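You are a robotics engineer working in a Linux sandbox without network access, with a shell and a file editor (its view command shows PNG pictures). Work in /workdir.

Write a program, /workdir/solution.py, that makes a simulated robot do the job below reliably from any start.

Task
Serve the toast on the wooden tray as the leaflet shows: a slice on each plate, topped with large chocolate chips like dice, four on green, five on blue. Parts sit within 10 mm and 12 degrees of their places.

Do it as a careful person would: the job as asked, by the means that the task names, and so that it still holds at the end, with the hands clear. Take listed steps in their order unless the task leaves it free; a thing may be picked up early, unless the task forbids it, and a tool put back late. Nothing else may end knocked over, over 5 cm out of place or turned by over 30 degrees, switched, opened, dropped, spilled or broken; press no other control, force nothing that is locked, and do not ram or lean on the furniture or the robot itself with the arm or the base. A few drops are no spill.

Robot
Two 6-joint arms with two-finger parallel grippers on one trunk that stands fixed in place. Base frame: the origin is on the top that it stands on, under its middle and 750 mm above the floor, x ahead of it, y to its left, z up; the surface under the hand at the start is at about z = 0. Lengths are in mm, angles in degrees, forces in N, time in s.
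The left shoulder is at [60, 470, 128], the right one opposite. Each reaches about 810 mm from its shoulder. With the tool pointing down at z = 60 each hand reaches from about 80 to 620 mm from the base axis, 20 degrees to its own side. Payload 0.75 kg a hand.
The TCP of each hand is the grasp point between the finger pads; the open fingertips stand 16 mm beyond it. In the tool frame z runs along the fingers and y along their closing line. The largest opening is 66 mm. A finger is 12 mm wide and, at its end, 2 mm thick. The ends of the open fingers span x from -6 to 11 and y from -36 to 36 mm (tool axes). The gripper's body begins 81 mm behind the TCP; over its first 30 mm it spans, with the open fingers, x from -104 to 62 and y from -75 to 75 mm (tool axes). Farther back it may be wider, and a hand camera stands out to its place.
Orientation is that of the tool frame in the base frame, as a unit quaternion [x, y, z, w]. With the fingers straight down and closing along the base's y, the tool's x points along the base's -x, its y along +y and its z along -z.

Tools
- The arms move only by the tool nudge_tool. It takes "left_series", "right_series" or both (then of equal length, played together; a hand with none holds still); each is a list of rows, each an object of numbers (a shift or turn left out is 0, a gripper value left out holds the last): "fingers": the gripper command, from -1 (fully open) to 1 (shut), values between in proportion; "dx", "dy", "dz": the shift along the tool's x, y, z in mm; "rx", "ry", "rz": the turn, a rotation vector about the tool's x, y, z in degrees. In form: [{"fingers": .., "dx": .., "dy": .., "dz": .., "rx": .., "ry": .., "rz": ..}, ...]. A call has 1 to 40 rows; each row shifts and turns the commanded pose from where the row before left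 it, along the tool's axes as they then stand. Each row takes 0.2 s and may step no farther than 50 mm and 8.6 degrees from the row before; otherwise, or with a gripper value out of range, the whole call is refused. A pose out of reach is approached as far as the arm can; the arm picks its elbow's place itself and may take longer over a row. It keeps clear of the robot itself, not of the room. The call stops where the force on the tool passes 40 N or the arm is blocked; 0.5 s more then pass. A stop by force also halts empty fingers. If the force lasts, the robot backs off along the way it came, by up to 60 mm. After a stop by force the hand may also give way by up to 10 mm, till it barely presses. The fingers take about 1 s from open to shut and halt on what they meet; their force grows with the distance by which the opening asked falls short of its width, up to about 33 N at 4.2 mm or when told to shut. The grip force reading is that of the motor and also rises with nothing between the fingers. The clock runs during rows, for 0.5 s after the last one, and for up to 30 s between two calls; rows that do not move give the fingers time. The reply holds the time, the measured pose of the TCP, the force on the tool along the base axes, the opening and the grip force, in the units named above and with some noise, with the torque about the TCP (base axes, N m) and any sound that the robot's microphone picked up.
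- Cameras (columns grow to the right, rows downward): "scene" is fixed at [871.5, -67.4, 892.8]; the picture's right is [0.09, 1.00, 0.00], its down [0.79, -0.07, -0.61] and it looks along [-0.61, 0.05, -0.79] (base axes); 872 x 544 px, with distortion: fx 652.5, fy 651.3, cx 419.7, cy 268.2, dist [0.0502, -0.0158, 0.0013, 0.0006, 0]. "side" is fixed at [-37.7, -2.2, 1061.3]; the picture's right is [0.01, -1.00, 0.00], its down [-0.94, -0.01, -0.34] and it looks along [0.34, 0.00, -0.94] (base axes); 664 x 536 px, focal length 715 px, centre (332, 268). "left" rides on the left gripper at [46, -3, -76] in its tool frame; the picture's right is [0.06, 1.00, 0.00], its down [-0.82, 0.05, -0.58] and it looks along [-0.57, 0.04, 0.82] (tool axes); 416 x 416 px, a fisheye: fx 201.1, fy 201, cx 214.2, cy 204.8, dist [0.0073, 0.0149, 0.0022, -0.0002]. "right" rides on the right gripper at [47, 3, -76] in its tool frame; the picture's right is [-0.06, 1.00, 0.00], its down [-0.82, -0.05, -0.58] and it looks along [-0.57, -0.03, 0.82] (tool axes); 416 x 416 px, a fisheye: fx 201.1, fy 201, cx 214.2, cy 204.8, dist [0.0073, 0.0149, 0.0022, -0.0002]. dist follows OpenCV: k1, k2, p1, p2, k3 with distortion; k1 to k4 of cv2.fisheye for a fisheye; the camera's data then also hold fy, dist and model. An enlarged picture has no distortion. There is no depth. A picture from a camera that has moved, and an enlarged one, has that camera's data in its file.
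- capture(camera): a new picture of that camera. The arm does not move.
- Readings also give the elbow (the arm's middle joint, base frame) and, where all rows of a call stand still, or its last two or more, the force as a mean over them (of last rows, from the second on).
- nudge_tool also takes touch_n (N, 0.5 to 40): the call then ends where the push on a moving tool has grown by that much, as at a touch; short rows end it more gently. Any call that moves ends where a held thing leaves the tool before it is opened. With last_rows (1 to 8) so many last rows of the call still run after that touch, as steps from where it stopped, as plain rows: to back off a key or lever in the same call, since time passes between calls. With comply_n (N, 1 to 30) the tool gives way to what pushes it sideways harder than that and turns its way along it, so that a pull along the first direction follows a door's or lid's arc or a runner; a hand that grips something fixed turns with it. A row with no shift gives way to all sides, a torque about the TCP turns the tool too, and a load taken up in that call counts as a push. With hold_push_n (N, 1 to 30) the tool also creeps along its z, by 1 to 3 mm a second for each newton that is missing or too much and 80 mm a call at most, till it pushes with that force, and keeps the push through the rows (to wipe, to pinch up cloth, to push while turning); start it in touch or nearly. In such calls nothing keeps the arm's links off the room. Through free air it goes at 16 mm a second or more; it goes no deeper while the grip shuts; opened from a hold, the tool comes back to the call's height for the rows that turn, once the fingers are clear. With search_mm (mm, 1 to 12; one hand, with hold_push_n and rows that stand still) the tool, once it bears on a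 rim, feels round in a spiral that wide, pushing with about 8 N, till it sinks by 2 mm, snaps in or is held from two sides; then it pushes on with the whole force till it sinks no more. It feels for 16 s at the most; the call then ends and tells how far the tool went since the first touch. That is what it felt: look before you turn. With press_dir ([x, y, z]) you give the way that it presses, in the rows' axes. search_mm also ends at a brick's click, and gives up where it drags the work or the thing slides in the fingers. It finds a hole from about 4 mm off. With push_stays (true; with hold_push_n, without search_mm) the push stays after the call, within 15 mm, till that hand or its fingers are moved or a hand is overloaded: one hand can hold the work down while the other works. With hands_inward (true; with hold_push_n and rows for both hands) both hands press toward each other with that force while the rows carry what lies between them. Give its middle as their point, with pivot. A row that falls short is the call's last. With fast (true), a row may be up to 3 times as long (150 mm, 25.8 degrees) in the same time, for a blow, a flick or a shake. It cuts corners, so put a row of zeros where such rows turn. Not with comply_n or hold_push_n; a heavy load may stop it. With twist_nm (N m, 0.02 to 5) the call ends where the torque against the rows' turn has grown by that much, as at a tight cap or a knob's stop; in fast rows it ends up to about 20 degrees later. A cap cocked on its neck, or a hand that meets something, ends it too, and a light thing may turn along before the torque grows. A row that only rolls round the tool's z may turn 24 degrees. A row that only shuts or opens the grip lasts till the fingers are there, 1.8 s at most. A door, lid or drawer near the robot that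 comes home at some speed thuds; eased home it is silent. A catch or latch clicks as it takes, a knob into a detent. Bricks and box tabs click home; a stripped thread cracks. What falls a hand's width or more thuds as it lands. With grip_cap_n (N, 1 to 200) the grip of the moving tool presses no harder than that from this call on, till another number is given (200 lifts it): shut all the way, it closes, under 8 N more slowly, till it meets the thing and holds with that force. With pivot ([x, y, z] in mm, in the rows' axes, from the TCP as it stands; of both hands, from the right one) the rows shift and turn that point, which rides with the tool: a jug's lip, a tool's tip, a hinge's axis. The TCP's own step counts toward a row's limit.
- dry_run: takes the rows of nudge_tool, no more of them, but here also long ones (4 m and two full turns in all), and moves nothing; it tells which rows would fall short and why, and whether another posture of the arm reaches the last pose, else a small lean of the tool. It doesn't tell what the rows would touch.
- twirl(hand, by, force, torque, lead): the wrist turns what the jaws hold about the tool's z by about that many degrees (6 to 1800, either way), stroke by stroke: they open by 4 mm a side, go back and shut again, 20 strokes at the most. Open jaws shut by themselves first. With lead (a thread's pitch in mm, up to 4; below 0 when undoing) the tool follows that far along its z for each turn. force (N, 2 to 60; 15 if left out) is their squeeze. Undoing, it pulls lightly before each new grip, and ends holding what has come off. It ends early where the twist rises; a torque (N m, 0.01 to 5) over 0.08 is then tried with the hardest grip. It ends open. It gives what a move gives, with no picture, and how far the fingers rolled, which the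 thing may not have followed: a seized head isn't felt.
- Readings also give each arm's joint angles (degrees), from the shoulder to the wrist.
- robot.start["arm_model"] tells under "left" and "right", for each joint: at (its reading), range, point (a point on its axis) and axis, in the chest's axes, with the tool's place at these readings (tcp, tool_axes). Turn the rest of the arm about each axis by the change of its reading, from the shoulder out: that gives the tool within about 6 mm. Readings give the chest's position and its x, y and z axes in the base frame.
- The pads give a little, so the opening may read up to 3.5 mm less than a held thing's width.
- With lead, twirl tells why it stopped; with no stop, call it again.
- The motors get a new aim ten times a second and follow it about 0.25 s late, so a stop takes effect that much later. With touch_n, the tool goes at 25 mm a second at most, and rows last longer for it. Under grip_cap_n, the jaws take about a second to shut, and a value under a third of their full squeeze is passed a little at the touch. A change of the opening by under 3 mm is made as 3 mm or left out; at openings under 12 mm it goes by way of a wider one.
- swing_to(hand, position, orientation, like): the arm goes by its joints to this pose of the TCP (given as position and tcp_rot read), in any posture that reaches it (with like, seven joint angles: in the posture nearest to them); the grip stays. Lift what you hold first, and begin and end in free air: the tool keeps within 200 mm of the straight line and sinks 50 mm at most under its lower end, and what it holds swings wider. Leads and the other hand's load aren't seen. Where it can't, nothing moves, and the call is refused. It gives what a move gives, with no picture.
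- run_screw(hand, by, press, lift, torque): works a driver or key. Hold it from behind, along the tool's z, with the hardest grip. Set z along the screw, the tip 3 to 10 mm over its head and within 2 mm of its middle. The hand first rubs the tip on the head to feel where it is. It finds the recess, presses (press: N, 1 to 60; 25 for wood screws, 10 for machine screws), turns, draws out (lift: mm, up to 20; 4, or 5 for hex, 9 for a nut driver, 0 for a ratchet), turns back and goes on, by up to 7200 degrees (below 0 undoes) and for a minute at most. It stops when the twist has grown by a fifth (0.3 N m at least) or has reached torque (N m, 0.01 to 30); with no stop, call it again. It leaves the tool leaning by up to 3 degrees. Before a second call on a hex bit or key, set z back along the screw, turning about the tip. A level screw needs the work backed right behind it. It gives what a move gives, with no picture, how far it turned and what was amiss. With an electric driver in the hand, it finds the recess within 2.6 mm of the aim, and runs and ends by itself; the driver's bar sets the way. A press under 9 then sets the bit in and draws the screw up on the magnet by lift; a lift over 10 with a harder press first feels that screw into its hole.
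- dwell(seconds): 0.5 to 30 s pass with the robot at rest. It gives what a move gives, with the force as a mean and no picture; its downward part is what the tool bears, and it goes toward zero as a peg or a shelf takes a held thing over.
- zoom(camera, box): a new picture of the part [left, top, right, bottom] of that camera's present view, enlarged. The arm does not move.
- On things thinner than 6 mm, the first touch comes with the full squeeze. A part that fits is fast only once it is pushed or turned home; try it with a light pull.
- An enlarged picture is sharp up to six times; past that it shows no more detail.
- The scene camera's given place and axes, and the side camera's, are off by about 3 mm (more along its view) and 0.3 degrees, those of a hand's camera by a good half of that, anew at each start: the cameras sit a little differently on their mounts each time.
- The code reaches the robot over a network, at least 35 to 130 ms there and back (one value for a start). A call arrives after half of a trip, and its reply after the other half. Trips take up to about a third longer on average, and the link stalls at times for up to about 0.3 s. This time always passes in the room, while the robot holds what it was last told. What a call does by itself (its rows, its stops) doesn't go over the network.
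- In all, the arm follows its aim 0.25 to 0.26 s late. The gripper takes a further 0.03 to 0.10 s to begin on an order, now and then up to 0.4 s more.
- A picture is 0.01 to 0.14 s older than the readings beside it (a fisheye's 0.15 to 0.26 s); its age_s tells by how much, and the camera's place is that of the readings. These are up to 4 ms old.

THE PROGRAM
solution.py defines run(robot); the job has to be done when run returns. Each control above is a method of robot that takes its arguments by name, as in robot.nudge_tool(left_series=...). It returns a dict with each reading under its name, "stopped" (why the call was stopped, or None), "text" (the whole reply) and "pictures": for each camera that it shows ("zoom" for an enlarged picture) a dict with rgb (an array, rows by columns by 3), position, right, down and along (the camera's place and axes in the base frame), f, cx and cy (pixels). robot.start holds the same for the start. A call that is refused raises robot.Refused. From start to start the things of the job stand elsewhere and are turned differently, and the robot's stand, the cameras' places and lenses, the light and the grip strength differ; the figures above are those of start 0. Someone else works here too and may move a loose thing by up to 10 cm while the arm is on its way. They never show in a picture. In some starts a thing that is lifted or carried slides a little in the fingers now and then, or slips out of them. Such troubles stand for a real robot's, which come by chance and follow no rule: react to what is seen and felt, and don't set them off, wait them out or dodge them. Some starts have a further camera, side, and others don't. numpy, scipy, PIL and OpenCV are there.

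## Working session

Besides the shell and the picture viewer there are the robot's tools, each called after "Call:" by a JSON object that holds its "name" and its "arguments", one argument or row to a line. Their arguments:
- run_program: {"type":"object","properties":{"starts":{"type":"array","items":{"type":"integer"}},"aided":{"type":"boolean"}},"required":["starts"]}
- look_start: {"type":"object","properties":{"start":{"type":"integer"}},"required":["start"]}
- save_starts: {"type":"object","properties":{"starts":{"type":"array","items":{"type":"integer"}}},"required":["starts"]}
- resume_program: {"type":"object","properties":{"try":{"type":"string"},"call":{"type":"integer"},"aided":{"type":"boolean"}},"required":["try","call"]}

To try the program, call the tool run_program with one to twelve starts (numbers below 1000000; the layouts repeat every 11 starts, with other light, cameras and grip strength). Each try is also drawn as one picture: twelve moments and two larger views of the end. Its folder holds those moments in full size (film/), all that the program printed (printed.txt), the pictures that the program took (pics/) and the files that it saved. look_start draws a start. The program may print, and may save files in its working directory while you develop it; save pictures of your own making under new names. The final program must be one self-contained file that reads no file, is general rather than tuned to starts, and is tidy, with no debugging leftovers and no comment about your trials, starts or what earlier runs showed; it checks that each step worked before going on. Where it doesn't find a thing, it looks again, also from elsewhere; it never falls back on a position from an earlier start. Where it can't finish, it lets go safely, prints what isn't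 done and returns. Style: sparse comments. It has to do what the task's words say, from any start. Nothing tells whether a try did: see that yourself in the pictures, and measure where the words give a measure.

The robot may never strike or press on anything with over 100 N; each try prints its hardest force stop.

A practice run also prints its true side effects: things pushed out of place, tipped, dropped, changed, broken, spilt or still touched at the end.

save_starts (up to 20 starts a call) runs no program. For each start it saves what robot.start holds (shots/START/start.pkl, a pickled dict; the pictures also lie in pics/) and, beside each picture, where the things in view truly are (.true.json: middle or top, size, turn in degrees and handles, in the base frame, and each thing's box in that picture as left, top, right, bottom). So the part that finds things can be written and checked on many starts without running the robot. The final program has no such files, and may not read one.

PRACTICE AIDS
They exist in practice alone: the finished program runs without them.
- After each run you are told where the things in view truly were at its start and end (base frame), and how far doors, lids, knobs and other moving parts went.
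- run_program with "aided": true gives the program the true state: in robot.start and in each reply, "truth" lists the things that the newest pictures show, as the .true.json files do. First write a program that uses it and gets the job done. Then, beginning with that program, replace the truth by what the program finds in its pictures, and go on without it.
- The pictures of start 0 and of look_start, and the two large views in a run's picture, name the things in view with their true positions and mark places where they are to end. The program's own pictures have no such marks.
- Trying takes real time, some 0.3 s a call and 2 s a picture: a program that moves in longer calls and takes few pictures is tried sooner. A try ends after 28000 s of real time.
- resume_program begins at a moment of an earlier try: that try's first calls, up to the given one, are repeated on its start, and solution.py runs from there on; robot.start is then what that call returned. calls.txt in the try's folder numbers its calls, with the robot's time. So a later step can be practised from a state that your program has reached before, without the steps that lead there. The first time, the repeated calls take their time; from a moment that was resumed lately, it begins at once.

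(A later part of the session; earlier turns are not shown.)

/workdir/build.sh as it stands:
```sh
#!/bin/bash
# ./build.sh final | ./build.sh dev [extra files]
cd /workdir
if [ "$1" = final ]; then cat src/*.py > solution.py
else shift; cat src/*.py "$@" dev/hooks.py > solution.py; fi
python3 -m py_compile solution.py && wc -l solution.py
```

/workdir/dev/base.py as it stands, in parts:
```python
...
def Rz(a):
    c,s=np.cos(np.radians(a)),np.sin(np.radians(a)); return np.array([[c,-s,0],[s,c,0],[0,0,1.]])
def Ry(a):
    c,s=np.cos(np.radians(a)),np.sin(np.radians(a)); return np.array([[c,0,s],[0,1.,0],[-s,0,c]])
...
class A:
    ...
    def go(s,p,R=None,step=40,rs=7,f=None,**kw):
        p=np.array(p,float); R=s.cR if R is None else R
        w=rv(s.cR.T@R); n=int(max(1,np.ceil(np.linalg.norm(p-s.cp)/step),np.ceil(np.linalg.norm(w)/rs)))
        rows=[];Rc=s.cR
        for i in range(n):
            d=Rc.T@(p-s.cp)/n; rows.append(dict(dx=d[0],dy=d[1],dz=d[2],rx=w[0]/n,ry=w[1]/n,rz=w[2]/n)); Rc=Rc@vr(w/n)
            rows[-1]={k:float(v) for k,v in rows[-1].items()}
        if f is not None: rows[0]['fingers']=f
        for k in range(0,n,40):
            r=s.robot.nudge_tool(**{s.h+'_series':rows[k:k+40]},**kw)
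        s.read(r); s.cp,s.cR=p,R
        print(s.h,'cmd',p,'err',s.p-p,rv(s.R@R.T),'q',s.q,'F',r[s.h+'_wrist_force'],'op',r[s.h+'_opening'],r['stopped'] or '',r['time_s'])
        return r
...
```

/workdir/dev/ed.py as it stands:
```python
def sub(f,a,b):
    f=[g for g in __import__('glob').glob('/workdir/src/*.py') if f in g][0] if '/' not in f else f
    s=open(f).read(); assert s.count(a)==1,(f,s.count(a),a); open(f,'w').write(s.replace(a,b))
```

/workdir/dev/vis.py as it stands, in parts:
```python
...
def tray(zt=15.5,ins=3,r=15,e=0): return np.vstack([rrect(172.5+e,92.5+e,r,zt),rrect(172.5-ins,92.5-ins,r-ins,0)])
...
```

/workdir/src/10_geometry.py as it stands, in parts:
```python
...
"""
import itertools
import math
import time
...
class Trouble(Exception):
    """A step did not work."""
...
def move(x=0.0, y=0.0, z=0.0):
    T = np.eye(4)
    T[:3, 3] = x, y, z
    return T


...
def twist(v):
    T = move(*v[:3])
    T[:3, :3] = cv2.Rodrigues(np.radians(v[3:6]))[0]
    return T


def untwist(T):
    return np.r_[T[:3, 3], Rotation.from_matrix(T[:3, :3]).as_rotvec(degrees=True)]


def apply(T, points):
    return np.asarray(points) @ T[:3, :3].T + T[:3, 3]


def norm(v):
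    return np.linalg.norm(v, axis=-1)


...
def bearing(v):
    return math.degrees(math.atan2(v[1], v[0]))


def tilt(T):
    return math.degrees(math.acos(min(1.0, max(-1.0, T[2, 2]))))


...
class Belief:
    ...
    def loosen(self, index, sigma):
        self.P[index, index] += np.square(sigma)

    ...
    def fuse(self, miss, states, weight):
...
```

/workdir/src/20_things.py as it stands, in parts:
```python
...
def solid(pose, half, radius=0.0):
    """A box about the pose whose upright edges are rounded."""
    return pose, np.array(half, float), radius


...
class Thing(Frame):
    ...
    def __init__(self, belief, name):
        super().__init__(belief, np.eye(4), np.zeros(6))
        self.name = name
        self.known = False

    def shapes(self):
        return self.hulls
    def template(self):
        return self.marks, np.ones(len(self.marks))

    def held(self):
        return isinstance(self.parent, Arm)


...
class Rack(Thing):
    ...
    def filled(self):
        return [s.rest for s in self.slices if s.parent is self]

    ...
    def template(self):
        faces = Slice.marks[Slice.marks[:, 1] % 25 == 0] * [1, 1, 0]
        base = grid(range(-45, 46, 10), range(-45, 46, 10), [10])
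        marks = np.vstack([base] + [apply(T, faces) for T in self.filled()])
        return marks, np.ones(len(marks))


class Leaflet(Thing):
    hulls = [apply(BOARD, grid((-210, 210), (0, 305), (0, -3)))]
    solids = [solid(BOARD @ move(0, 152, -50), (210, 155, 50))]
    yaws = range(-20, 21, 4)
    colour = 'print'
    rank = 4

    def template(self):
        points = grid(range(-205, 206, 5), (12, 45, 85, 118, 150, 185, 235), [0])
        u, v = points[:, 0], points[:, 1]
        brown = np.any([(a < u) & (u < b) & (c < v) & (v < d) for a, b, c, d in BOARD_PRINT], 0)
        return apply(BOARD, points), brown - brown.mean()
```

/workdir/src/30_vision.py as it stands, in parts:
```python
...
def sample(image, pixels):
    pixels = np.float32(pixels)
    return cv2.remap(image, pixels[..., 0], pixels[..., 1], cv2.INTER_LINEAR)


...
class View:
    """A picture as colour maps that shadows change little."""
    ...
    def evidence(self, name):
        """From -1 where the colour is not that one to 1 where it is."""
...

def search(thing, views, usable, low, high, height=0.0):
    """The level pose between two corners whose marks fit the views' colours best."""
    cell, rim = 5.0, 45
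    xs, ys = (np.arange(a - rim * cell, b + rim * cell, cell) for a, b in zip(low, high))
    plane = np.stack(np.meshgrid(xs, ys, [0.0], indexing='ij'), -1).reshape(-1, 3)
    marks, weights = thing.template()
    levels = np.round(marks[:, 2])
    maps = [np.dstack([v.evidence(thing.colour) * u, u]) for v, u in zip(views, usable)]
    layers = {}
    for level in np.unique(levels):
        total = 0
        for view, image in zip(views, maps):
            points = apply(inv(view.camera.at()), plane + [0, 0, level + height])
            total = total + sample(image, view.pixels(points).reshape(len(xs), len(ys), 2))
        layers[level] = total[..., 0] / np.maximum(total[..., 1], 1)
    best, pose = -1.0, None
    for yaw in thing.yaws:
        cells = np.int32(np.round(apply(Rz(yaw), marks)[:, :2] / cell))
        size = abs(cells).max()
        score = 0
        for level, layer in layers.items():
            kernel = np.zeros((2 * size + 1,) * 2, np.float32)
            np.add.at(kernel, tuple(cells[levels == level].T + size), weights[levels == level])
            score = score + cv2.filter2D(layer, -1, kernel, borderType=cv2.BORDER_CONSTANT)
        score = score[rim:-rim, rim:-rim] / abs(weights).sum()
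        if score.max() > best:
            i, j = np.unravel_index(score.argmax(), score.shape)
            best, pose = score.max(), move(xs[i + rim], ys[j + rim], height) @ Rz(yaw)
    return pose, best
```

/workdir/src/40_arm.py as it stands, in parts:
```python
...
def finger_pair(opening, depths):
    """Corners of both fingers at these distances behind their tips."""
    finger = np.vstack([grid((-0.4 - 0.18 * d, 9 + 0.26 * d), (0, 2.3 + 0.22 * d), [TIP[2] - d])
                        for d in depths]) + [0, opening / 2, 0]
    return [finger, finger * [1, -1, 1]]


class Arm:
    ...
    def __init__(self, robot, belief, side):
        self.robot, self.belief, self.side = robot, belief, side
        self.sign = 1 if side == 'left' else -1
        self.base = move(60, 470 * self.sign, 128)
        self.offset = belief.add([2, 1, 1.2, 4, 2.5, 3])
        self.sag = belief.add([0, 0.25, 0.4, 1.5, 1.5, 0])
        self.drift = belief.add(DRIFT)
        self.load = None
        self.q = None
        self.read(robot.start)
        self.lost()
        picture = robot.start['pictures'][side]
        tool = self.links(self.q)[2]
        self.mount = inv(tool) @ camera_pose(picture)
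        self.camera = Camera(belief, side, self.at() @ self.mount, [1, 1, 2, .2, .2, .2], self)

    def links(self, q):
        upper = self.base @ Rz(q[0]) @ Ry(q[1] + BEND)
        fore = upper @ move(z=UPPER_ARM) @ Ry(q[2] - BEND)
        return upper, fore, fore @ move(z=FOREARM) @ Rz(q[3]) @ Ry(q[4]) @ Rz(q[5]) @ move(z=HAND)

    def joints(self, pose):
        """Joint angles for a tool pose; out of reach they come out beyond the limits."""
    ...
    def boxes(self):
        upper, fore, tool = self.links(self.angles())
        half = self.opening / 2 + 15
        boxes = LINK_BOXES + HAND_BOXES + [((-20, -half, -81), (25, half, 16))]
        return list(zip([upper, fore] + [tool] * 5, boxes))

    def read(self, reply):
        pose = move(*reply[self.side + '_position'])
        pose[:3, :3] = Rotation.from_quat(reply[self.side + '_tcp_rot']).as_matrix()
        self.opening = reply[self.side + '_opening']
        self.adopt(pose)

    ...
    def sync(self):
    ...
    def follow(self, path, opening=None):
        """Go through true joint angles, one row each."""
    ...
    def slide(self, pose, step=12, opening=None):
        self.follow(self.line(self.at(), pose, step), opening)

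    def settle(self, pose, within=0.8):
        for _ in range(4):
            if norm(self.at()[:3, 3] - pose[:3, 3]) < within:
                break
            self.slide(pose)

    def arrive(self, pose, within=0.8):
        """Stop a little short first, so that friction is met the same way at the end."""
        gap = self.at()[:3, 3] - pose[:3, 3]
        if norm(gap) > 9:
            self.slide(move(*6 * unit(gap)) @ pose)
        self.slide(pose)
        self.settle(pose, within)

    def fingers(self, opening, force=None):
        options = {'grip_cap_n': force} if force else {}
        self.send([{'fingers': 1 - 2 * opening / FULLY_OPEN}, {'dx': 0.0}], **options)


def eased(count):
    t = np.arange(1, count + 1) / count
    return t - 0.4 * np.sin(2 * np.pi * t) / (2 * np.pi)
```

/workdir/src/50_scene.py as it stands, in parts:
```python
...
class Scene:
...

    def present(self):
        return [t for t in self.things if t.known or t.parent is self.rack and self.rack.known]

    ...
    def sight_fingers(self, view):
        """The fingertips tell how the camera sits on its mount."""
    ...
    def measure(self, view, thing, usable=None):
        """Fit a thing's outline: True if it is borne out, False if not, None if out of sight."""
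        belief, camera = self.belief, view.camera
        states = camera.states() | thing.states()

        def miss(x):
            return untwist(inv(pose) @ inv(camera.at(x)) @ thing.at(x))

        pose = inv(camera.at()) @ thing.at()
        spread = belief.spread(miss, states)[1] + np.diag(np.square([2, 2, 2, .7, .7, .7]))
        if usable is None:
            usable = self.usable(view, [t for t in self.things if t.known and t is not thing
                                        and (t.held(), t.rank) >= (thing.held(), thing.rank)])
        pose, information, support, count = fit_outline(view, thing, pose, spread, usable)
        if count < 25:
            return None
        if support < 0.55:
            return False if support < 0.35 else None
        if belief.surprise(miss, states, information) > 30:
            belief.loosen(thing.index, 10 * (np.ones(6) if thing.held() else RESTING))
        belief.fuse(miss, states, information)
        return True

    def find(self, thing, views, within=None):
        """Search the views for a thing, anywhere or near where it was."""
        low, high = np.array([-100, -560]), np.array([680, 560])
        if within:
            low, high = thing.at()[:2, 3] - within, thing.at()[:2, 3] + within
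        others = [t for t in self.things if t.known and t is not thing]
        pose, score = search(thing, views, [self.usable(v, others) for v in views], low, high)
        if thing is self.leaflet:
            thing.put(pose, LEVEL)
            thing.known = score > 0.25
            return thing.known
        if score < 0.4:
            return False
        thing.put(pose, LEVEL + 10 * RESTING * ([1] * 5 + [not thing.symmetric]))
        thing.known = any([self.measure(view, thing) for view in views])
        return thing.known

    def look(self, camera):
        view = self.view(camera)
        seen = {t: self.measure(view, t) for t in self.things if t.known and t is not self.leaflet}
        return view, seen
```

View /workdir/pics/m.png

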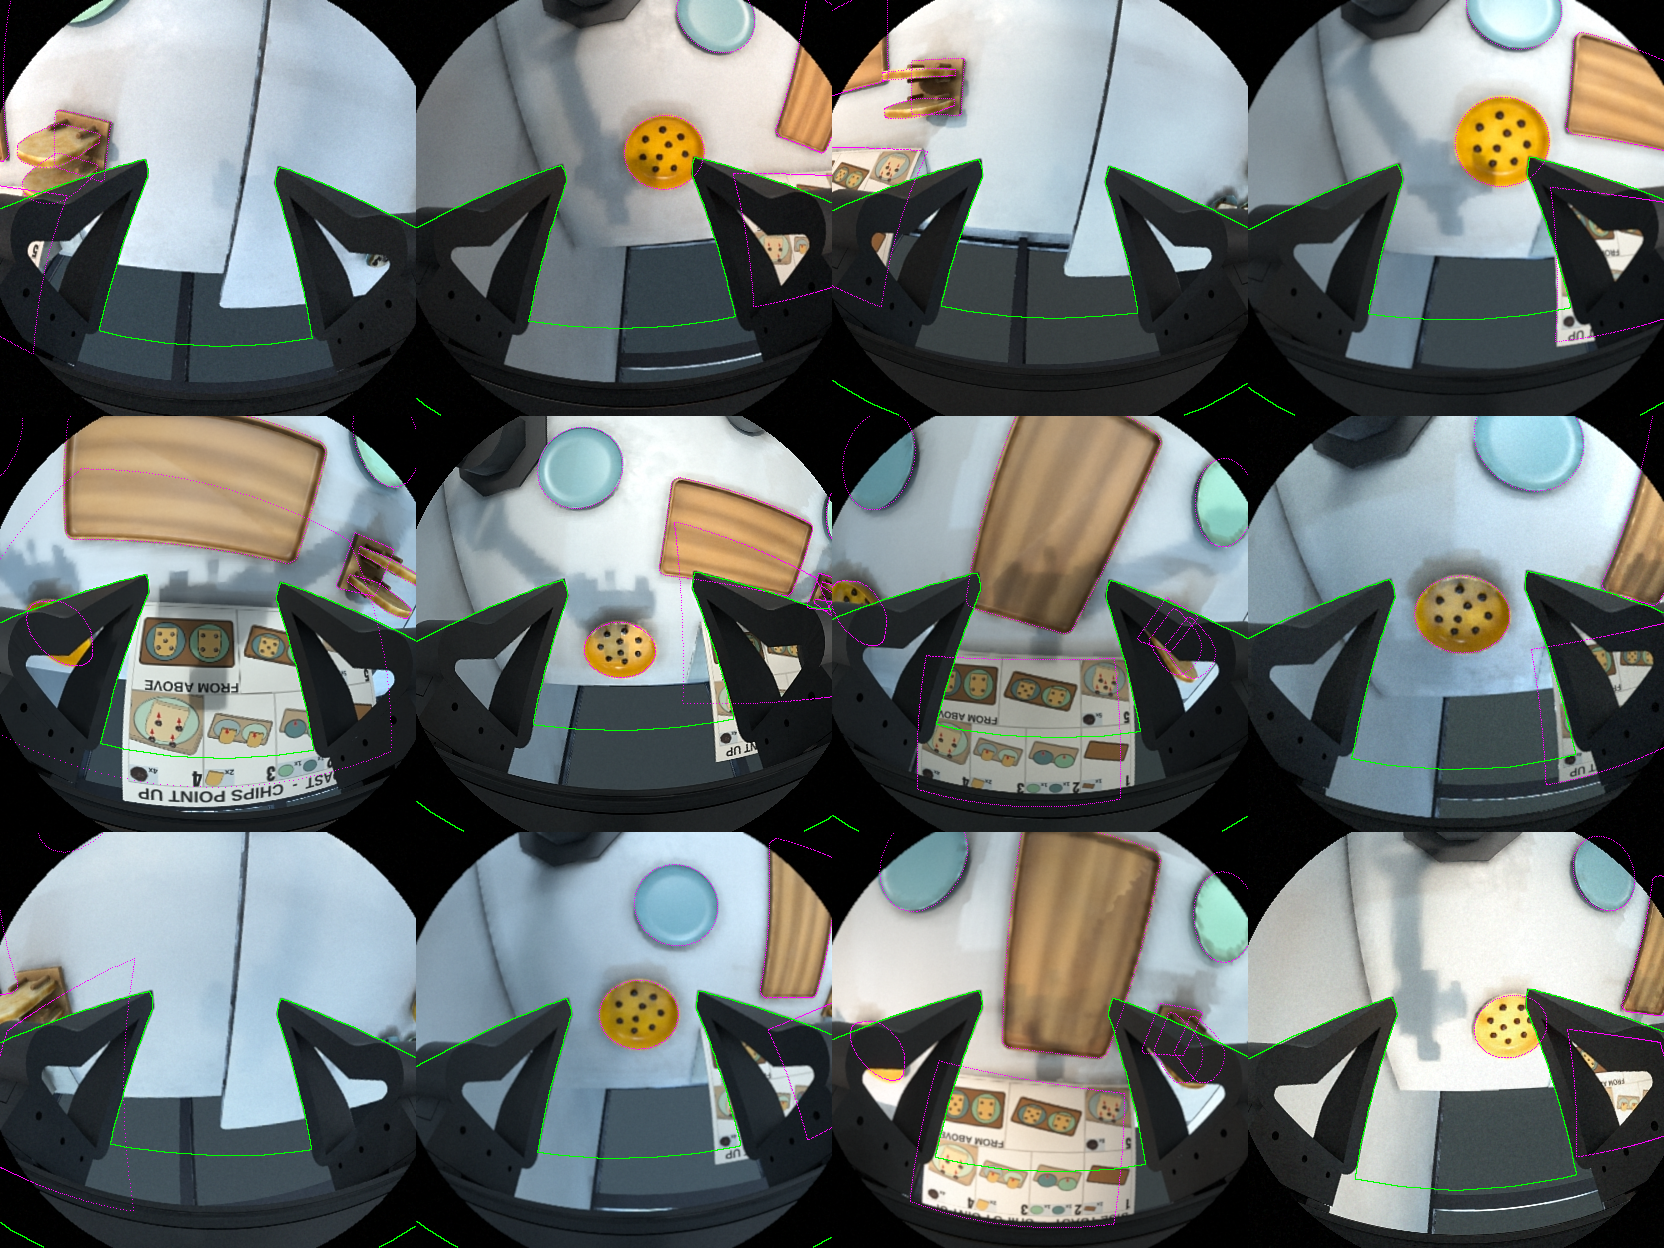

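```bash
cd /workdir && python3 - <<'E'
exec(open('dev/ed.py').read())
sub('20_',"""        return self.marks, np.ones(len(self.marks))
""","""        \"\"\"Groups of points that show the thing's colour (1) or do not (-1).\"\"\"
        return [(self.marks, 1)]
""")
sub('20_',"""        marks = np.vstack([base] + [apply(T, faces) for T in self.filled()])
        return marks, np.ones(len(marks))
""","""        return [(np.vstack([base] + [apply(T, faces) for T in self.filled()]), 1)]
""")
sub('20_',"return apply(BOARD, points), brown - brown.mean()","return [(apply(BOARD, points[brown]), 1), (apply(BOARD, points[~brown]), -1)]")
sub('20_',"yaws = range(-20, 21, 4)","yaws = range(-15, 16, 3)")
s=open('src/30_vision.py').read()
s=s[:s.index('def search(')]+'''def search(thing, views, usable, low, high, height=0.0):
    """The level pose between two corners whose marks fit the views' colours best."""
    cell, rim = 5.0, 45
    xs, ys = (np.arange(a - rim * cell, b + rim * cell, cell) for a, b in zip(low, high))
    plane = np.stack(np.meshgrid(xs, ys, [height], indexing='ij'), -1).reshape(-1, 3)
    maps = [np.dstack([v.evidence(thing.colour) * u, u]) for v, u in zip(views, usable)]

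    @functools.cache
    def layer(level):
        total = 0
        for view, image in zip(views, maps):
            points = apply(inv(view.camera.at()), plane + [0, 0, level])
            total = total + sample(image, view.pixels(points).reshape(len(xs), len(ys), 2))
        return total[..., 0] / np.maximum(total[..., 1], 1)

    def agreement(marks):
        cells, levels = np.int32(np.round(marks[:, :2] / cell)), np.round(marks[:, 2])
        size, total = abs(cells).max(), 0
        for level in np.unique(levels):
            kernel = np.zeros((2 * size + 1,) * 2, np.float32)
            np.add.at(kernel, tuple(cells[levels == level].T + size), 1 / len(marks))
            total = total + cv2.filter2D(layer(level), -1, kernel)
        return total[rim:-rim, rim:-rim]

    best, pose = -np.inf, None
    for yaw in thing.yaws:
        score = np.min([sign * agreement(apply(Rz(yaw), m)) for m, sign in thing.template()], 0)
        if score.max() > best:
            i, j = np.unravel_index(score.argmax(), score.shape)
            best, pose = score.max(), move(xs[i + rim], ys[j + rim], height) @ Rz(yaw)
    return pose, best
'''
open('src/30_vision.py','w').write(s)
sub('10_',"import itertools\n","import functools\nimport itertools\n")
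E
cat > src/60_room.py <<'E'


# Ways through the room

TABLE = 'table'
FIXTURES = [(TABLE, solid(move(z=-500), (2000, 2000, 500))),
            ('stand', solid(move(z=50), (50, 50, 50), 50)),
            ('stand', solid(move(-15, 0, 500), (40, 30, 500), 30))]
FIXTURES += [('shoulder', solid(move(60, y, z), (r, r, z), r))
             for y in (-470, 470) for r, z in ((105, 10), (75, 85))]
FIXTURES += [('wall', solid(move(y=y), (2000, 100, 2000))) for y in (-705, 780)]
SAFE_GAP = 8.0


class Room:
    """The room as an arm meets it. Its fingers and its load may touch what is named."""

    def __init__(self, scene, arm, opening, touching=(), without=(), load=None):
        self.arm = arm
        items = list(FIXTURES)
        for thing in scene.present():
            if thing.parent is not arm and thing not in without:
                items += [(thing, (thing.at() @ T, half, r)) for T, half, r in thing.solids]
        for T, (low, high) in scene.other(arm).boxes():
            items.append(('arm', solid(T @ move(*np.add(low, high) / 2),
                                       np.subtract(high, low) / 2 + 15)))
        self.into = np.array([inv(s[0]) for _, s in items])
        self.radius = np.array([[s[2]] for _, s in items])
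        self.core = np.array([s[1] for _, s in items]) - self.radius * [1, 1, 0]
        self.touchable = np.array([owner in touching for owner, _ in items])
        tips = finger_pair(opening, (0, 25, 50, 75))
        if load is not None:
            tips.append(load)
        elif arm.load is not None:
            tips.append(arm.load.corners(inv(arm.at()) @ arm.load.at()))
        self.tips = np.vstack(tips)

    def distances(self, points):
        local = points @ self.into[:, :3, :3].transpose(0, 2, 1) + self.into[:, None, :3, 3]
        x, y, z = (abs(local) - self.core[:, None]).transpose(2, 0, 1)

        def corner(a, b):
            return np.hypot(np.maximum(a, 0), np.maximum(b, 0)) + np.minimum(np.maximum(a, b), 0)

        return corner(corner(x, y) - self.radius, z)

    def clearance(self, q):
        upper, fore, tool = self.arm.links(q)
        distances = self.distances(np.vstack([
            apply(tool, self.tips), apply(tool, HAND_POINTS),
            apply(upper, LINK_POINTS[0]), apply(fore, LINK_POINTS[1])]))
        distances[self.touchable, :len(self.tips)] = np.inf
        return distances.min()

    def ease(self, *poses):
        """The least room to spare at these tool poses, in mm or in degrees of a joint."""
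        angles = [self.arm.joints(pose) for pose in poses]
        spare = min(30, *map(joint_room, angles))
        for q in angles:
            if spare > -SAFE_GAP:
                spare = min(spare, self.clearance(q) - SAFE_GAP)
        return spare

    def sweep(self, start, end, step):
        """About the shoulder, changing height, reach and lean evenly."""
        arm = self.arm
        a, b = (bearing((pose - arm.base)[:3, 3]) for pose in (start, end))
        first, last = (Rz(-c) @ inv(arm.base) @ pose for c, pose in ((a, start), (b, end)))
        shift, spin = last[:3, 3] - first[:3, 3], untwist(inv(first) @ last)[3:]
        arc = np.radians(b - a) * norm(first[:2, 3] + last[:2, 3]) / 2
        count = 1 + int(max(np.hypot(arc, norm(shift)), 5 * (norm(spin) + abs(b - a))) / step)
        return [arm.joints(arm.base @ Rz(a + t * (b - a)) @ move(*t * shift) @ first
                           @ twist(np.r_[0, 0, 0, t * spin])) for t in eased(count)]

    def unwind(self, start, end, step):
        a, b = self.arm.joints(start), self.arm.joints(end)
        count = 1 + int(norm((b - a) * [9, 7, 7, 5, 5, 5]) / step)
        return [a + t * (b - a) for t in eased(count)]

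    def route(self, start, end, step):
        """The lowest clear way: up, across and down."""
        arm = self.arm
        ends = [arm.joints(start), arm.joints(end)]
        gaps = [min(SAFE_GAP, self.clearance(q) - 1) for q in ends]
        bend = min(0, *map(joint_room, ends)) - 3
        best, most = None, -12
        for height, across in itertools.product((0, 70, 110, 160, 220, 280, 340),
                                                (self.sweep, self.unwind)):
            a, b = (move(z=max(0, height - pose[2, 3])) @ pose for pose in (start, end))
            legs = [arm.line(start, a, step), across(a, b, step), arm.line(b, end, step)]
            path = sum(legs, [])
            jump = abs(np.diff(ends[:1] + path, axis=0)).max()
            if min(map(joint_room, path)) < bend or jump > 25:
                continue
            spare = min(gain * (self.clearance(q) - gap) for leg, gap, gain in
                        zip(legs, (gaps[0], 20, gaps[1]), (3, 1, 3)) for q in leg)
            if spare >= 0:
                return path
            if spare > most:
                best, most = path, spare
        return best


def joint_room(q):
    return min((q - JOINT_LOW).min(), (JOINT_HIGH - q).min())
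E
python3 - <<'E'
exec(open('/workdir/dev/ed.py').read())
sub('20_',"""    def held(self):
""","""    def corners(self, pose):
        return apply(pose, self.hulls[0][::3])

    def held(self):
""")
sub('50_',"""    def present(self):
""","""    def other(self, arm):
        return self.left if arm is self.right else self.right

    def present(self):
""")
E
cat > src/70_job.py <<'E'


# The job

def aimed(position, heading, lean=0.0, roll=0.0):
    """A tool pose that points down, leaning toward a heading."""
    return move(*position) @ Rz(heading) @ Ry(180 - lean) @ Rz(roll)


# For the left hand; the right one mirrors them.
REST = ((300, 440, 300), 0, 0)
LOOKOUTS = [((240, 250, 330), -70, 0), ((200, 200, 330), -25, 32), ((330, 360, 330), -20, 0),
            ((90, 230, 330), -85, 0), ((350, 200, 300), -45, 15)]


class Job(Scene):
    def go(self, arm, pose, opening=None, touching=()):
        arm.sync()
        room = Room(self, arm, max(arm.opening, opening or 0), touching)
        path = room.route(arm.at(), pose, 16 if arm.load else 26)
        if path is None:
            raise Trouble(f'the {arm.side} arm has no clear way')
        arm.follow(path, opening)

    def station(self, arm, spot):
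        (x, y, z), heading, lean = spot
        pose = aimed((x, y * arm.sign, z), heading * arm.sign, lean)
        if norm(untwist(inv(pose) @ arm.at())) > 25:
            self.go(arm, pose, FULLY_OPEN)

    def survey(self):
        wanted = [self.tray, self.dish, *self.plates.values(), self.leaflet, self.rack]
        for arm in self.arms:
            self.sight_fingers(self.view(arm.camera))
        for count, spot in enumerate(LOOKOUTS):
            for arm in sorted(self.arms, key=lambda arm: abs(arm.at()[1, 3])):
                self.station(arm, spot)
            views = [self.look(camera)[0] for camera in self.fixed + [a.camera for a in self.arms]]
            for thing in wanted:
                if not thing.known and (count or thing.rank < Rack.rank):
                    self.find(thing, views)
            if all(thing.known for thing in wanted):
                break
        missing = [t.name for t in wanted if not t.known and t is not self.leaflet]
        if missing:
            raise Trouble('not found: ' + ', '.join(missing))
        blue, green = sorted(self.plates.values(), key=lambda plate: np.median(plate.hues))
        self.plates = {'green': green, 'blue': blue}
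        for name, plate in self.plates.items():
            plate.name = name + ' plate'
E
python3 - <<'E'
exec(open('/workdir/dev/ed.py').read())
sub('20_',"""        self.known = False
""","""        self.known = False
        self.hues = []
""")
sub('50_',"""        belief.fuse(miss, states, information)
""","""        belief.fuse(miss, states, information)
        if isinstance(thing, Plate):
            pixels = view.pixels(apply(pose, thing.marks[::10]))[None]
            hues = sample(view.green + view.warm, pixels)[sample(usable, pixels) > 0.99]
            thing.hues += hues.tolist()
""")
sub('50_',"""        others = [t for t in self.things if t.known and t is not thing]
""","""        if thing is self.leaflet:
            views = [v for v in views if v.camera.at()[0, 3] < self.tray.at()[0, 3] + 100]
        others = [t for t in self.things if t.known and t is not thing]
""")
E
cat > dev/hooks.py <<'E'


# ---- development hooks
import faulthandler, pickle, traceback
np.set_printoptions(precision=1, suppress=True, linewidth=220)
_plain_run = run
class _Recorder:
    def __init__(s, robot):
        s.robot, s.start, s.Refused, s.log, s.truth, s.t, s.n = robot, robot.start, robot.Refused, [], robot.start.get('truth'), 0, 0
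    def __getattr__(s, name):
        def call(**kw):
            if len(s.log) > 2500: raise RuntimeError('too many calls')
            try: r = getattr(s.robot, name)(**kw)
            except s.robot.Refused as e:
                print('REFUSED', name, e); s.log.append((name, kw, e.args)); raise
            d = {k: v for k, v in r.items() if k != 'pictures'}
            d['pictures'] = {c: {k: v for k, v in p.items() if k != 'rgb'} for c, p in (r.get('pictures') or {}).items()}
            s.log.append((name, kw, d)); s.t = r.get('time_s', s.t)
            if d['pictures']: s.truth = r.get('truth'); s.n += 1
            else: s.last = r
            if r.get('stopped'): print('STOPPED', len(s.log), r['stopped'])
            for line in r['text'].split('\n'):
                if 'sound' in line.lower() or 'heard' in line.lower(): print('SOUND', len(s.log), line)
            return r
        return call
def true_of(robot, key, near):
    c = [t for t in (robot.truth or []) if key in t['name']]
    return min(c, key=lambda t: norm(np.array(t['centre']) - near)) if c else None
def tell(scene, thing, note=''):
    T = thing.at(); c = apply(T @ thing.solids[0][0], [0, 0, 0]); t = true_of(scene.robot, {'rack': 'stand'}.get(thing.name, thing.name), c)
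    s = f'[{len(scene.robot.log)} p{scene.robot.n} {scene.robot.t:.0f}s] {note} {thing.name} {c} yaw {bearing(T[:, 0]):.0f} tilt {tilt(T):.0f}'
    if t: s += f" | true {t['centre']} yaw {t['yaw']} tilt {t['tilt']} z {t['foot_top_z']}"
    print(s)
def run(robot):
    faulthandler.dump_traceback_later(2400, exit=True)
    rec = _Recorder(robot)
    try: _plain_run(rec)
    except Exception: traceback.print_exc(file=__import__('sys').stdout)
    finally:
        faulthandler.cancel_dump_traceback_later()
        print('calls', len(rec.log), 'pics', rec.n, 'time', rec.t)
        if not getattr(robot, 'replay', False): pickle.dump(dict(start=robot.start, log=rec.log), open('log.pkl', 'wb'))
E
cat > dev/x1.py <<'E'


def rim_grip(heading, roll, elevation=45, depth=12, lift=2.2):
    return (Rz(heading) @ move(-PLATE_RADIUS, 0, PLATE_RIM) @ Ry(90 + elevation) @ move(-lift, 0, depth) @ Rz(roll) @ move(*-TIP))

def zoom_on(job, p, size=90):
    for cam in job.fixed[:1]:
        v = View(cam, job.robot.start['pictures'][cam.name]); u = v.pixels(apply(inv(cam.at()), [p]))[0]
        h, w = v.bright.shape; u = np.clip(u, [size * .8 + 1, size / 2 + 1], [w - size * .8 - 1, h - size / 2 - 1])
        job.robot.zoom(camera=cam.name, box=[int(u[0] - size * .8), int(u[1] - size / 2), int(u[0] + size * .8), int(u[1] + size / 2)])

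def run(robot):
    job = Job(robot); job.survey()
    for t in job.things[:6]: tell(job, t)
    for arm, name in ((job.left, 'green'), (job.right, 'blue')):
        job.station(job.other(arm), REST)
        plate = job.plates[name]
        room = Room(job, arm, 18, touching=(TABLE, plate, job.tray))
        goal = lambda: job.tray.at() @ move(PLATE_PLACES[name], 0, TRAY_FLOOR)
        def best(T, roll):
            return max((room.ease(T @ rim_grip(h, roll), move(z=50) @ T @ rim_grip(h, roll), T @ rim_grip(h, roll) @ move(z=-40)), h) for h in range(0, 360, 10))
        opts = [(best(plate.at(), r), best(goal(), r), r) for r in (90, -90)]
        print(opts)
        (_, h1), (_, h2), roll = max(opts, key=lambda o: min(o[0][0], o[1][0]))
        G = rim_grip(h1, roll)
        job.go(arm, move(z=40) @ plate.at() @ G @ move(z=-45), 18)
        print({t.name: s for t, s in job.look(arm.camera)[1].items()}); tell(job, plate)
        arm.arrive(plate.at() @ G @ move(z=-22), 1.5)
        a = inv(plate.at()) @ arm.at()
        print({t.name: s for t, s in job.look(arm.camera)[1].items()}, 'innov', untwist(inv(a) @ inv(plate.at()) @ arm.at())); tell(job, plate)
        arm.settle(plate.at() @ G @ move(z=-18), 1.0)
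        arm.arrive(plate.at() @ G, 1.0)
        print('err', untwist(inv(plate.at() @ G) @ arm.at()), arm.bias, arm.opening)
        job.look(arm.camera); tell(job, plate, 'at grip')
        print('err', untwist(inv(plate.at() @ G) @ arm.at()))
        zoom_on(job, arm.at()[:3, 3])
        arm.fingers(0, 200); print('opening', arm.opening)
        plate.put(plate.at(), [4, 4, 8, 8, 8, 0], arm); arm.load = plate
        print({t.name: s for t, s in job.look(arm.camera)[1].items()}); tell(job, plate, 'shut')
        zoom_on(job, arm.at()[:3, 3])
        for dz in (15, 15, 35):
            arm.slide(move(z=dz) @ arm.at(), 6)
            job.belief.loosen(plate.index, [4, 4, 10, 8, 8, 0])
            print({t.name: s for t, s in job.look(arm.camera)[1].items()}, arm.opening); tell(job, plate, 'lifted')
        zoom_on(job, plate.at()[:3, 3], 130)
        print('in hand', untwist(inv(plate.at() @ G) @ arm.at()))
        G2 = rim_grip(h2, roll)
        job.go(arm, move(z=65) @ goal() @ G2)
        job.belief.loosen(plate.index, [3, 3, 3, 3, 3, 0])
        print({t.name: s for t, s in job.look(arm.camera)[1].items()}, arm.opening); tell(job, plate, 'over')
        print('in hand', untwist(inv(plate.at() @ G) @ arm.at()))
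        arm.slide(move(z=8) @ goal() @ G2, 6)
        arm.slide(move(z=3) @ goal() @ G2, 6)
        job.belief.loosen(plate.index, [4, 4, 10, 8, 8, 0])
        print({t.name: s for t, s in job.look(arm.camera)[1].items()}, arm.opening); tell(job, plate, 'down')
        print('err', untwist(inv(goal() @ G2) @ arm.at()), arm.bias, robot.last[arm.side + '_wrist_force'])
        zoom_on(job, arm.at()[:3, 3], 130)
        arm.fingers(18); arm.load = None
        plate.put(goal(), [6, 6, 2, .5, .5, 0], job.tray)
        arm.slide(arm.at() @ move(z=-40), 6)
        arm.slide(move(z=60) @ arm.at())
        print({t.name: s for t, s in job.look(arm.camera)[1].items()}); tell(job, plate, 'placed'); tell(job, job.tray)
        print('off', untwist(inv(goal()) @ plate.at()))
E
./build.sh dev dev/x1.py
```

```text
1109 solution.py
```

Call:
{"name": "run_program", "arguments": {
  "starts": [5,1],
  "aided": true
}}

```text
start 5: the program ran to its end; ended at 153 s after 100 calls; force stops 0; side effects: none; picture: runs/010_start5/film.png
truly, at the start (base frame, mm): wooden tray middle [269.0, 9.0, 9.0], turned -15.0 degrees; green plate middle [179.0, 287.0, 10.0], turned -48.0 degrees; toast slice middle [413.0, 270.0, 67.0], turned -106.0 degrees; large chocolate chip middle [448.0, -435.0, 10.0], turned -90.0 degrees; large chocolate chip middle [481.0, -411.0, 10.0], turned -43.0 degrees; large chocolate chip middle [482.0, -370.0, 10.0], turned 4.0 degrees; large chocolate chip middle [451.0, -344.0, 10.0], turned 51.0 degrees; blue plate middle [166.0, -261.0, 10.0], turned 12.0 degrees; toast slice middle [463.0, 256.0, 67.0], turned -106.0 degrees; large chocolate chip middle [411.0, -351.0, 10.0], turned 98.0 degrees; large chocolate chip middle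 [392.0, -387.0, 10.0], turned 145.0 degrees; large chocolate chip middle [408.0, -424.0, 10.0], turned -168.0 degrees; large chocolate chip middle [452.0, -400.0, 10.0], turned -121.0 degrees; large chocolate chip middle [425.0, -379.0, 10.0], turned -74.0 degrees; wooden toast stand middle [438.0, 263.0, 28.0], turned -106.0 degrees; wide yellow dish middle [439.0, -389.0, 16.0], turned -90.0 degrees
truly, at the end (base frame, mm): wooden tray middle [269.0, 9.0, 9.0], turned -15.0 degrees; green plate middle [347.0, -11.0, 15.0], turned -63.0 degrees; toast slice middle [413.0, 270.0, 67.0], turned -106.0 degrees; large chocolate chip middle [448.0, -435.0, 10.0], turned -90.0 degrees; large chocolate chip middle [481.0, -411.0, 10.0], turned -43.0 degrees; large chocolate chip middle [482.0, -370.0, 10.0], turned 4.0 degrees; large chocolate chip middle [451.0, -344.0, 10.0], turned 51.0 degrees; blue plate middle [192.0, 30.0, 15.0], turned -2.0 degrees; toast slice middle [463.0, 256.0, 67.0], turned -106.0 degrees; large chocolate chip middle [411.0, -351.0, 10.0], turned 98.0 degrees; large chocolate chip middle [392.0, -387.0, 10.0], turned 145.0 degrees; large chocolate chip middle [408.0, -424.0, 10.0], turned -168.0 degrees; large chocolate chip middle [452.0, -400.0, 10.0], turned -121.0 degrees; large chocolate chip middle [425.0, -379.0, 10.0], turned -74.0 degrees; wooden toast stand middle [438.0, 263.0, 28.0], turned -106.0 degrees; leaflet middle [616.0, -14.0, 133.0], turned -89.0 degrees
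True, 'green plate': None, 'rack': None}
[69 p37 115s]  blue plate [ 167.1 -261.2    9.4] yaw 0 tilt 0 | true [166.0, -261.0, 10.0] yaw 12.0 tilt 0 z [0.0, 19.0]
{'tray': True, 'dish': None, 'blue plate': True, 'green plate': None, 'rack': None} innov [ 0.2 -0.6  0.8  0.1  0.1  0. ]
[72 p38 118s]  blue plate [ 167.2 -261.2    9.5] yaw 0 tilt 0 | true [166.0, -261.0, 10.0] yaw 12.0 tilt 0 z [0.0, 19.0]
err [-0.4 -0.4  0.   0.   0.2 -0.1] [-0.1  0.2  0.1  0.2  0.3 -0.1] 18.4
[79 p39 125s] at grip blue plate [ 167.2 -261.2    9.5] yaw 0 tilt 0 | true [166.0, -261.0, 10.0] yaw 12.0 tilt 0 z [0.0, 19.0]
err [-0.4 -1.4  0.3  0.2  0.3 -0.1]
opening 3.9
{'tray': None, 'dish': None, 'blue plate': True, 'green plate': None, 'rack': None}
[82 p41 128s] shut blue plate [ 167.9 -265.5    1.4] yaw 0 tilt 8 | true [166.0, -261.0, 10.0] yaw 12.0 tilt 0 z [0.0, 19.0]
{'tray': True, 'dish': None, 'blue plate': None, 'green plate': None, 'rack': None} 2.6
[85 p43 130s] lifted blue plate [ 166.7 -265.5   16.9] yaw 0 tilt 8 | true [166.0, -261.0, 16.0] yaw 12.0 tilt 8 z [-8.0, 39.0]
{'tray': None, 'dish': None, 'blue plate': True, 'green plate': None, 'rack': None} 2.5
[87 p44 132s] lifted blue plate [ 166.5 -263.7   25.7] yaw 1 tilt 11 | true [166.0, -263.0, 26.0] yaw 13.0 tilt 12 z [-3.0, 55.0]
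{'tray': None, 'dish': None, 'blue plate': True, 'green plate': None, 'rack': None} 2.5
[89 p45 135s] lifted blue plate [ 167.8 -264.4   59.8] yaw 1 tilt 11 | true [166.0, -264.0, 59.0] yaw 13.0 tilt 12 z [30.0, 89.0]
in hand [ -0.3  -1.4  -0.4 -11.7   0.1   0.2]
{'tray': True, 'dish': None, 'blue plate': True, 'green plate': None, 'rack': None} 2.5
[92 p47 141s] over blue plate [195.   28.8  61.6] yaw -14 tilt 12 | true [195.0, 29.0, 60.0] yaw -2.0 tilt 13 z [29.0, 92.0]
in hand [ -0.1  -1.   -0.4 -11.8  -0.1   0.1]
{'tray': True, 'dish': None, 'blue plate': True, 'green plate': None, 'rack': None} 3.3
[95 p48 146s] down blue plate [191.6  29.   15.8] yaw -14 tilt 1 | true [192.0, 30.0, 15.0] yaw -2.0 tilt 1 z [4.0, 26.0]
err [-0.5  2.4 -3.9 -0.1 -0.1 -0.1] [ 0.1  0.3  0.2  0.1 -0.1 -0.1] [0.3, 0.3, 4.2]
{'tray': True, 'dish': None, 'blue plate': True, 'green plate': True, 'rack': None}
[100 p50 153s] placed blue plate [191.   30.8  13.8] yaw 165 tilt 1 | true [192.0, 30.0, 15.0] yaw -2.0 tilt 0 z [5.0, 24.0]
[100 p50 153s]  tray [269.1   9.5   8. ] yaw 165 tilt 0 | true [269.0, 9.0, 9.0] yaw -15.0 tilt 0 z [0.0, 17.0]
off [-0.1 -1.1  0.6 -0.4 -0.5 -0. ]
calls 100 pics 50 time 153.0

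start 1: the program ran to its end; ended at 92 s after 61 calls; force stops 0; side effects: none; picture: runs/010_start1/film.png
truly, at the start (base frame, mm): wooden tray middle [281.0, 12.0, 9.0], turned 83.0 degrees; green plate middle [158.0, 305.0, 10.0], turned 86.0 degrees; toast slice middle [351.0, 328.0, 67.0], turned -94.0 degrees; large chocolate chip middle [567.0, -281.0, 10.0], turned -52.0 degrees; large chocolate chip middle [578.0, -242.0, 10.0], turned -5.0 degrees; large chocolate chip middle [553.0, -209.0, 10.0], turned 42.0 degrees; large chocolate chip middle [512.0, -208.0, 10.0], turned 89.0 degrees; blue plate middle [148.0, -307.0, 10.0], turned -19.0 degrees; toast slice middle [403.0, 325.0, 67.0], turned -94.0 degrees; large chocolate chip middle [486.0, -239.0, 10.0], turned 136.0 degrees; large chocolate chip middle [494.0, -279.0, 10.0], turned -177.0 degrees; large chocolate chip middle [530.0, -298.0, 10.0], turned -130.0 degrees; large chocolate chip middle [548.0, -251.0, 10.0], turned -83.0 degrees; large chocolate chip middle [514.0, -251.0, 10.0], turned -36.0 degrees; leaflet middle [569.0, 142.0, 133.0], turned -92.0 degrees; wooden toast stand middle [377.0, 327.0, 28.0], turned -94.0 degrees
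truly, at the end (base frame, mm): wooden tray middle [281.0, 12.0, 9.0], turned 83.0 degrees; green plate middle [155.0, 297.0, 10.0], turned 90.0 degrees; toast slice middle [351.0, 328.0, 67.0], turned -94.0 degrees; large chocolate chip middle [567.0, -281.0, 10.0], turned -52.0 degrees; large chocolate chip middle [578.0, -242.0, 10.0], turned -5.0 degrees; large chocolate chip middle [553.0, -209.0, 10.0], turned 42.0 degrees; large chocolate chip middle [512.0, -208.0, 10.0], turned 89.0 degrees; blue plate middle [148.0, -307.0, 10.0], turned -19.0 degrees; toast slice middle [403.0, 325.0, 67.0], turned -94.0 degrees; large chocolate chip middle [486.0, -239.0, 10.0], turned 136.0 degrees; large chocolate chip middle [494.0, -279.0, 10.0], turned -177.0 degrees; large chocolate chip middle [530.0, -298.0, 10.0], turned -130.0 degrees; large chocolate chip middle [548.0, -251.0, 10.0], turned -83.0 degrees; large chocolate chip middle [514.0, -251.0, 10.0], turned -36.0 degrees; wooden toast stand middle [377.0, 327.0, 28.0], turned -94.0 degrees; wide yellow dish middle [531.0, -251.0, 16.0], turned -52.0 degrees
ack [372.6 326.9  28.1] yaw -4 tilt 0 | true [377.0, 327.0, 28.0] yaw -94.0 tilt 0 z [0.0, 55.0]
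[((np.float64(17.01066665685846), 10), (np.float64(4.349362198979264), 230), 90), ((np.float64(17.067708783603393), 10), (np.float64(6.812735419713917), 140), -90)]
{'tray': None, 'dish': None, 'green plate': True, 'blue plate': None, 'rack': True}
[38 p23 70s]  green plate [152.  305.1   9. ] yaw 0 tilt 0 | true [158.0, 305.0, 10.0] yaw 86.0 tilt 0 z [0.0, 19.0]
{'tray': None, 'dish': None, 'green plate': True, 'blue plate': None, 'rack': True} innov [ 0.6 -0.3 -1.6 -0.4 -0.   0.1]
[41 p24 74s]  green plate [152.  304.9   9. ] yaw -0 tilt 0 | true [158.0, 305.0, 10.0] yaw 86.0 tilt 0 z [0.0, 19.0]
err [ 0.6  1.1 -3.3 -0.1 -0.2 -0.1] [ 1.4  0.4  2.   2.  -2.  -1.3] 18.2
[52 p25 83s] at grip green plate [152.1 305.    9.1] yaw -0 tilt 0 | true [158.0, 305.0, 10.0] yaw 86.0 tilt 0 z [0.0, 19.0]
err [ 1.2  1.7 -3.9 -0.2 -0.4  0.2]
opening 3.0
{'tray': None, 'dish': None, 'green plate': True, 'blue plate': None, 'rack': True}
[55 p27 85s] shut green plate [149.7 305.7  10.2] yaw 0 tilt 2 | true [157.0, 306.0, 10.0] yaw 87.0 tilt 1 z [-1.0, 20.0]
{'tray': None, 'dish': None, 'green plate': True, 'blue plate': None, 'rack': True} 2.3
[58 p29 87s] lifted green plate [148.1 305.2  15.3] yaw 1 tilt 6 | true [156.0, 305.0, 15.0] yaw 88.0 tilt 8 z [-7.0, 37.0]
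{'tray': None, 'dish': None, 'green plate': True, 'blue plate': None, 'rack': True} 2.3
[60 p30 89s] lifted green plate [146.1 302.7  31.3] yaw 1 tilt 8 | true [155.0, 303.0, 30.0] yaw 88.0 tilt 9 z [6.0, 54.0]
STOPPED 61 stopped in row 8 (left hand): the held thing left the tool; the commanded pose is now the measured one
Traceback (most recent call last):
  File "solution.py", line 1104, in run
    try: _plain_run(rec)
         ~~~~~~~~~~^^^^^
  File "solution.py", line 1046, in run
    arm.slide(move(z=dz) @ arm.at(), 6)
    ~~~~~~~~~^^^^^^^^^^^^^^^^^^^^^^^^^^
  File "solution.py", line 713, in slide
    self.follow(self.line(self.at(), pose, step), opening)
    ~~~~~~~~~~~^^^^^^^^^^^^^^^^^^^^^^^^^^^^^^^^^^^^^^^^^^^
  File "solution.py", line 702, in follow
    self.send(rows + [{'dx': 0.0}])
    ~~~~~~~~~^^^^^^^^^^^^^^^^^^^^^^
  File "solution.py", line 685, in send
    raise Trouble(f"the {self.side} arm was stopped: {reply['stopped']}")
<run_path>.Trouble: the left arm was stopped: stopped in row 8 (left hand): the held thing left the tool; the commanded pose is now the measured one
calls 61 pics 30 time 92.1
```

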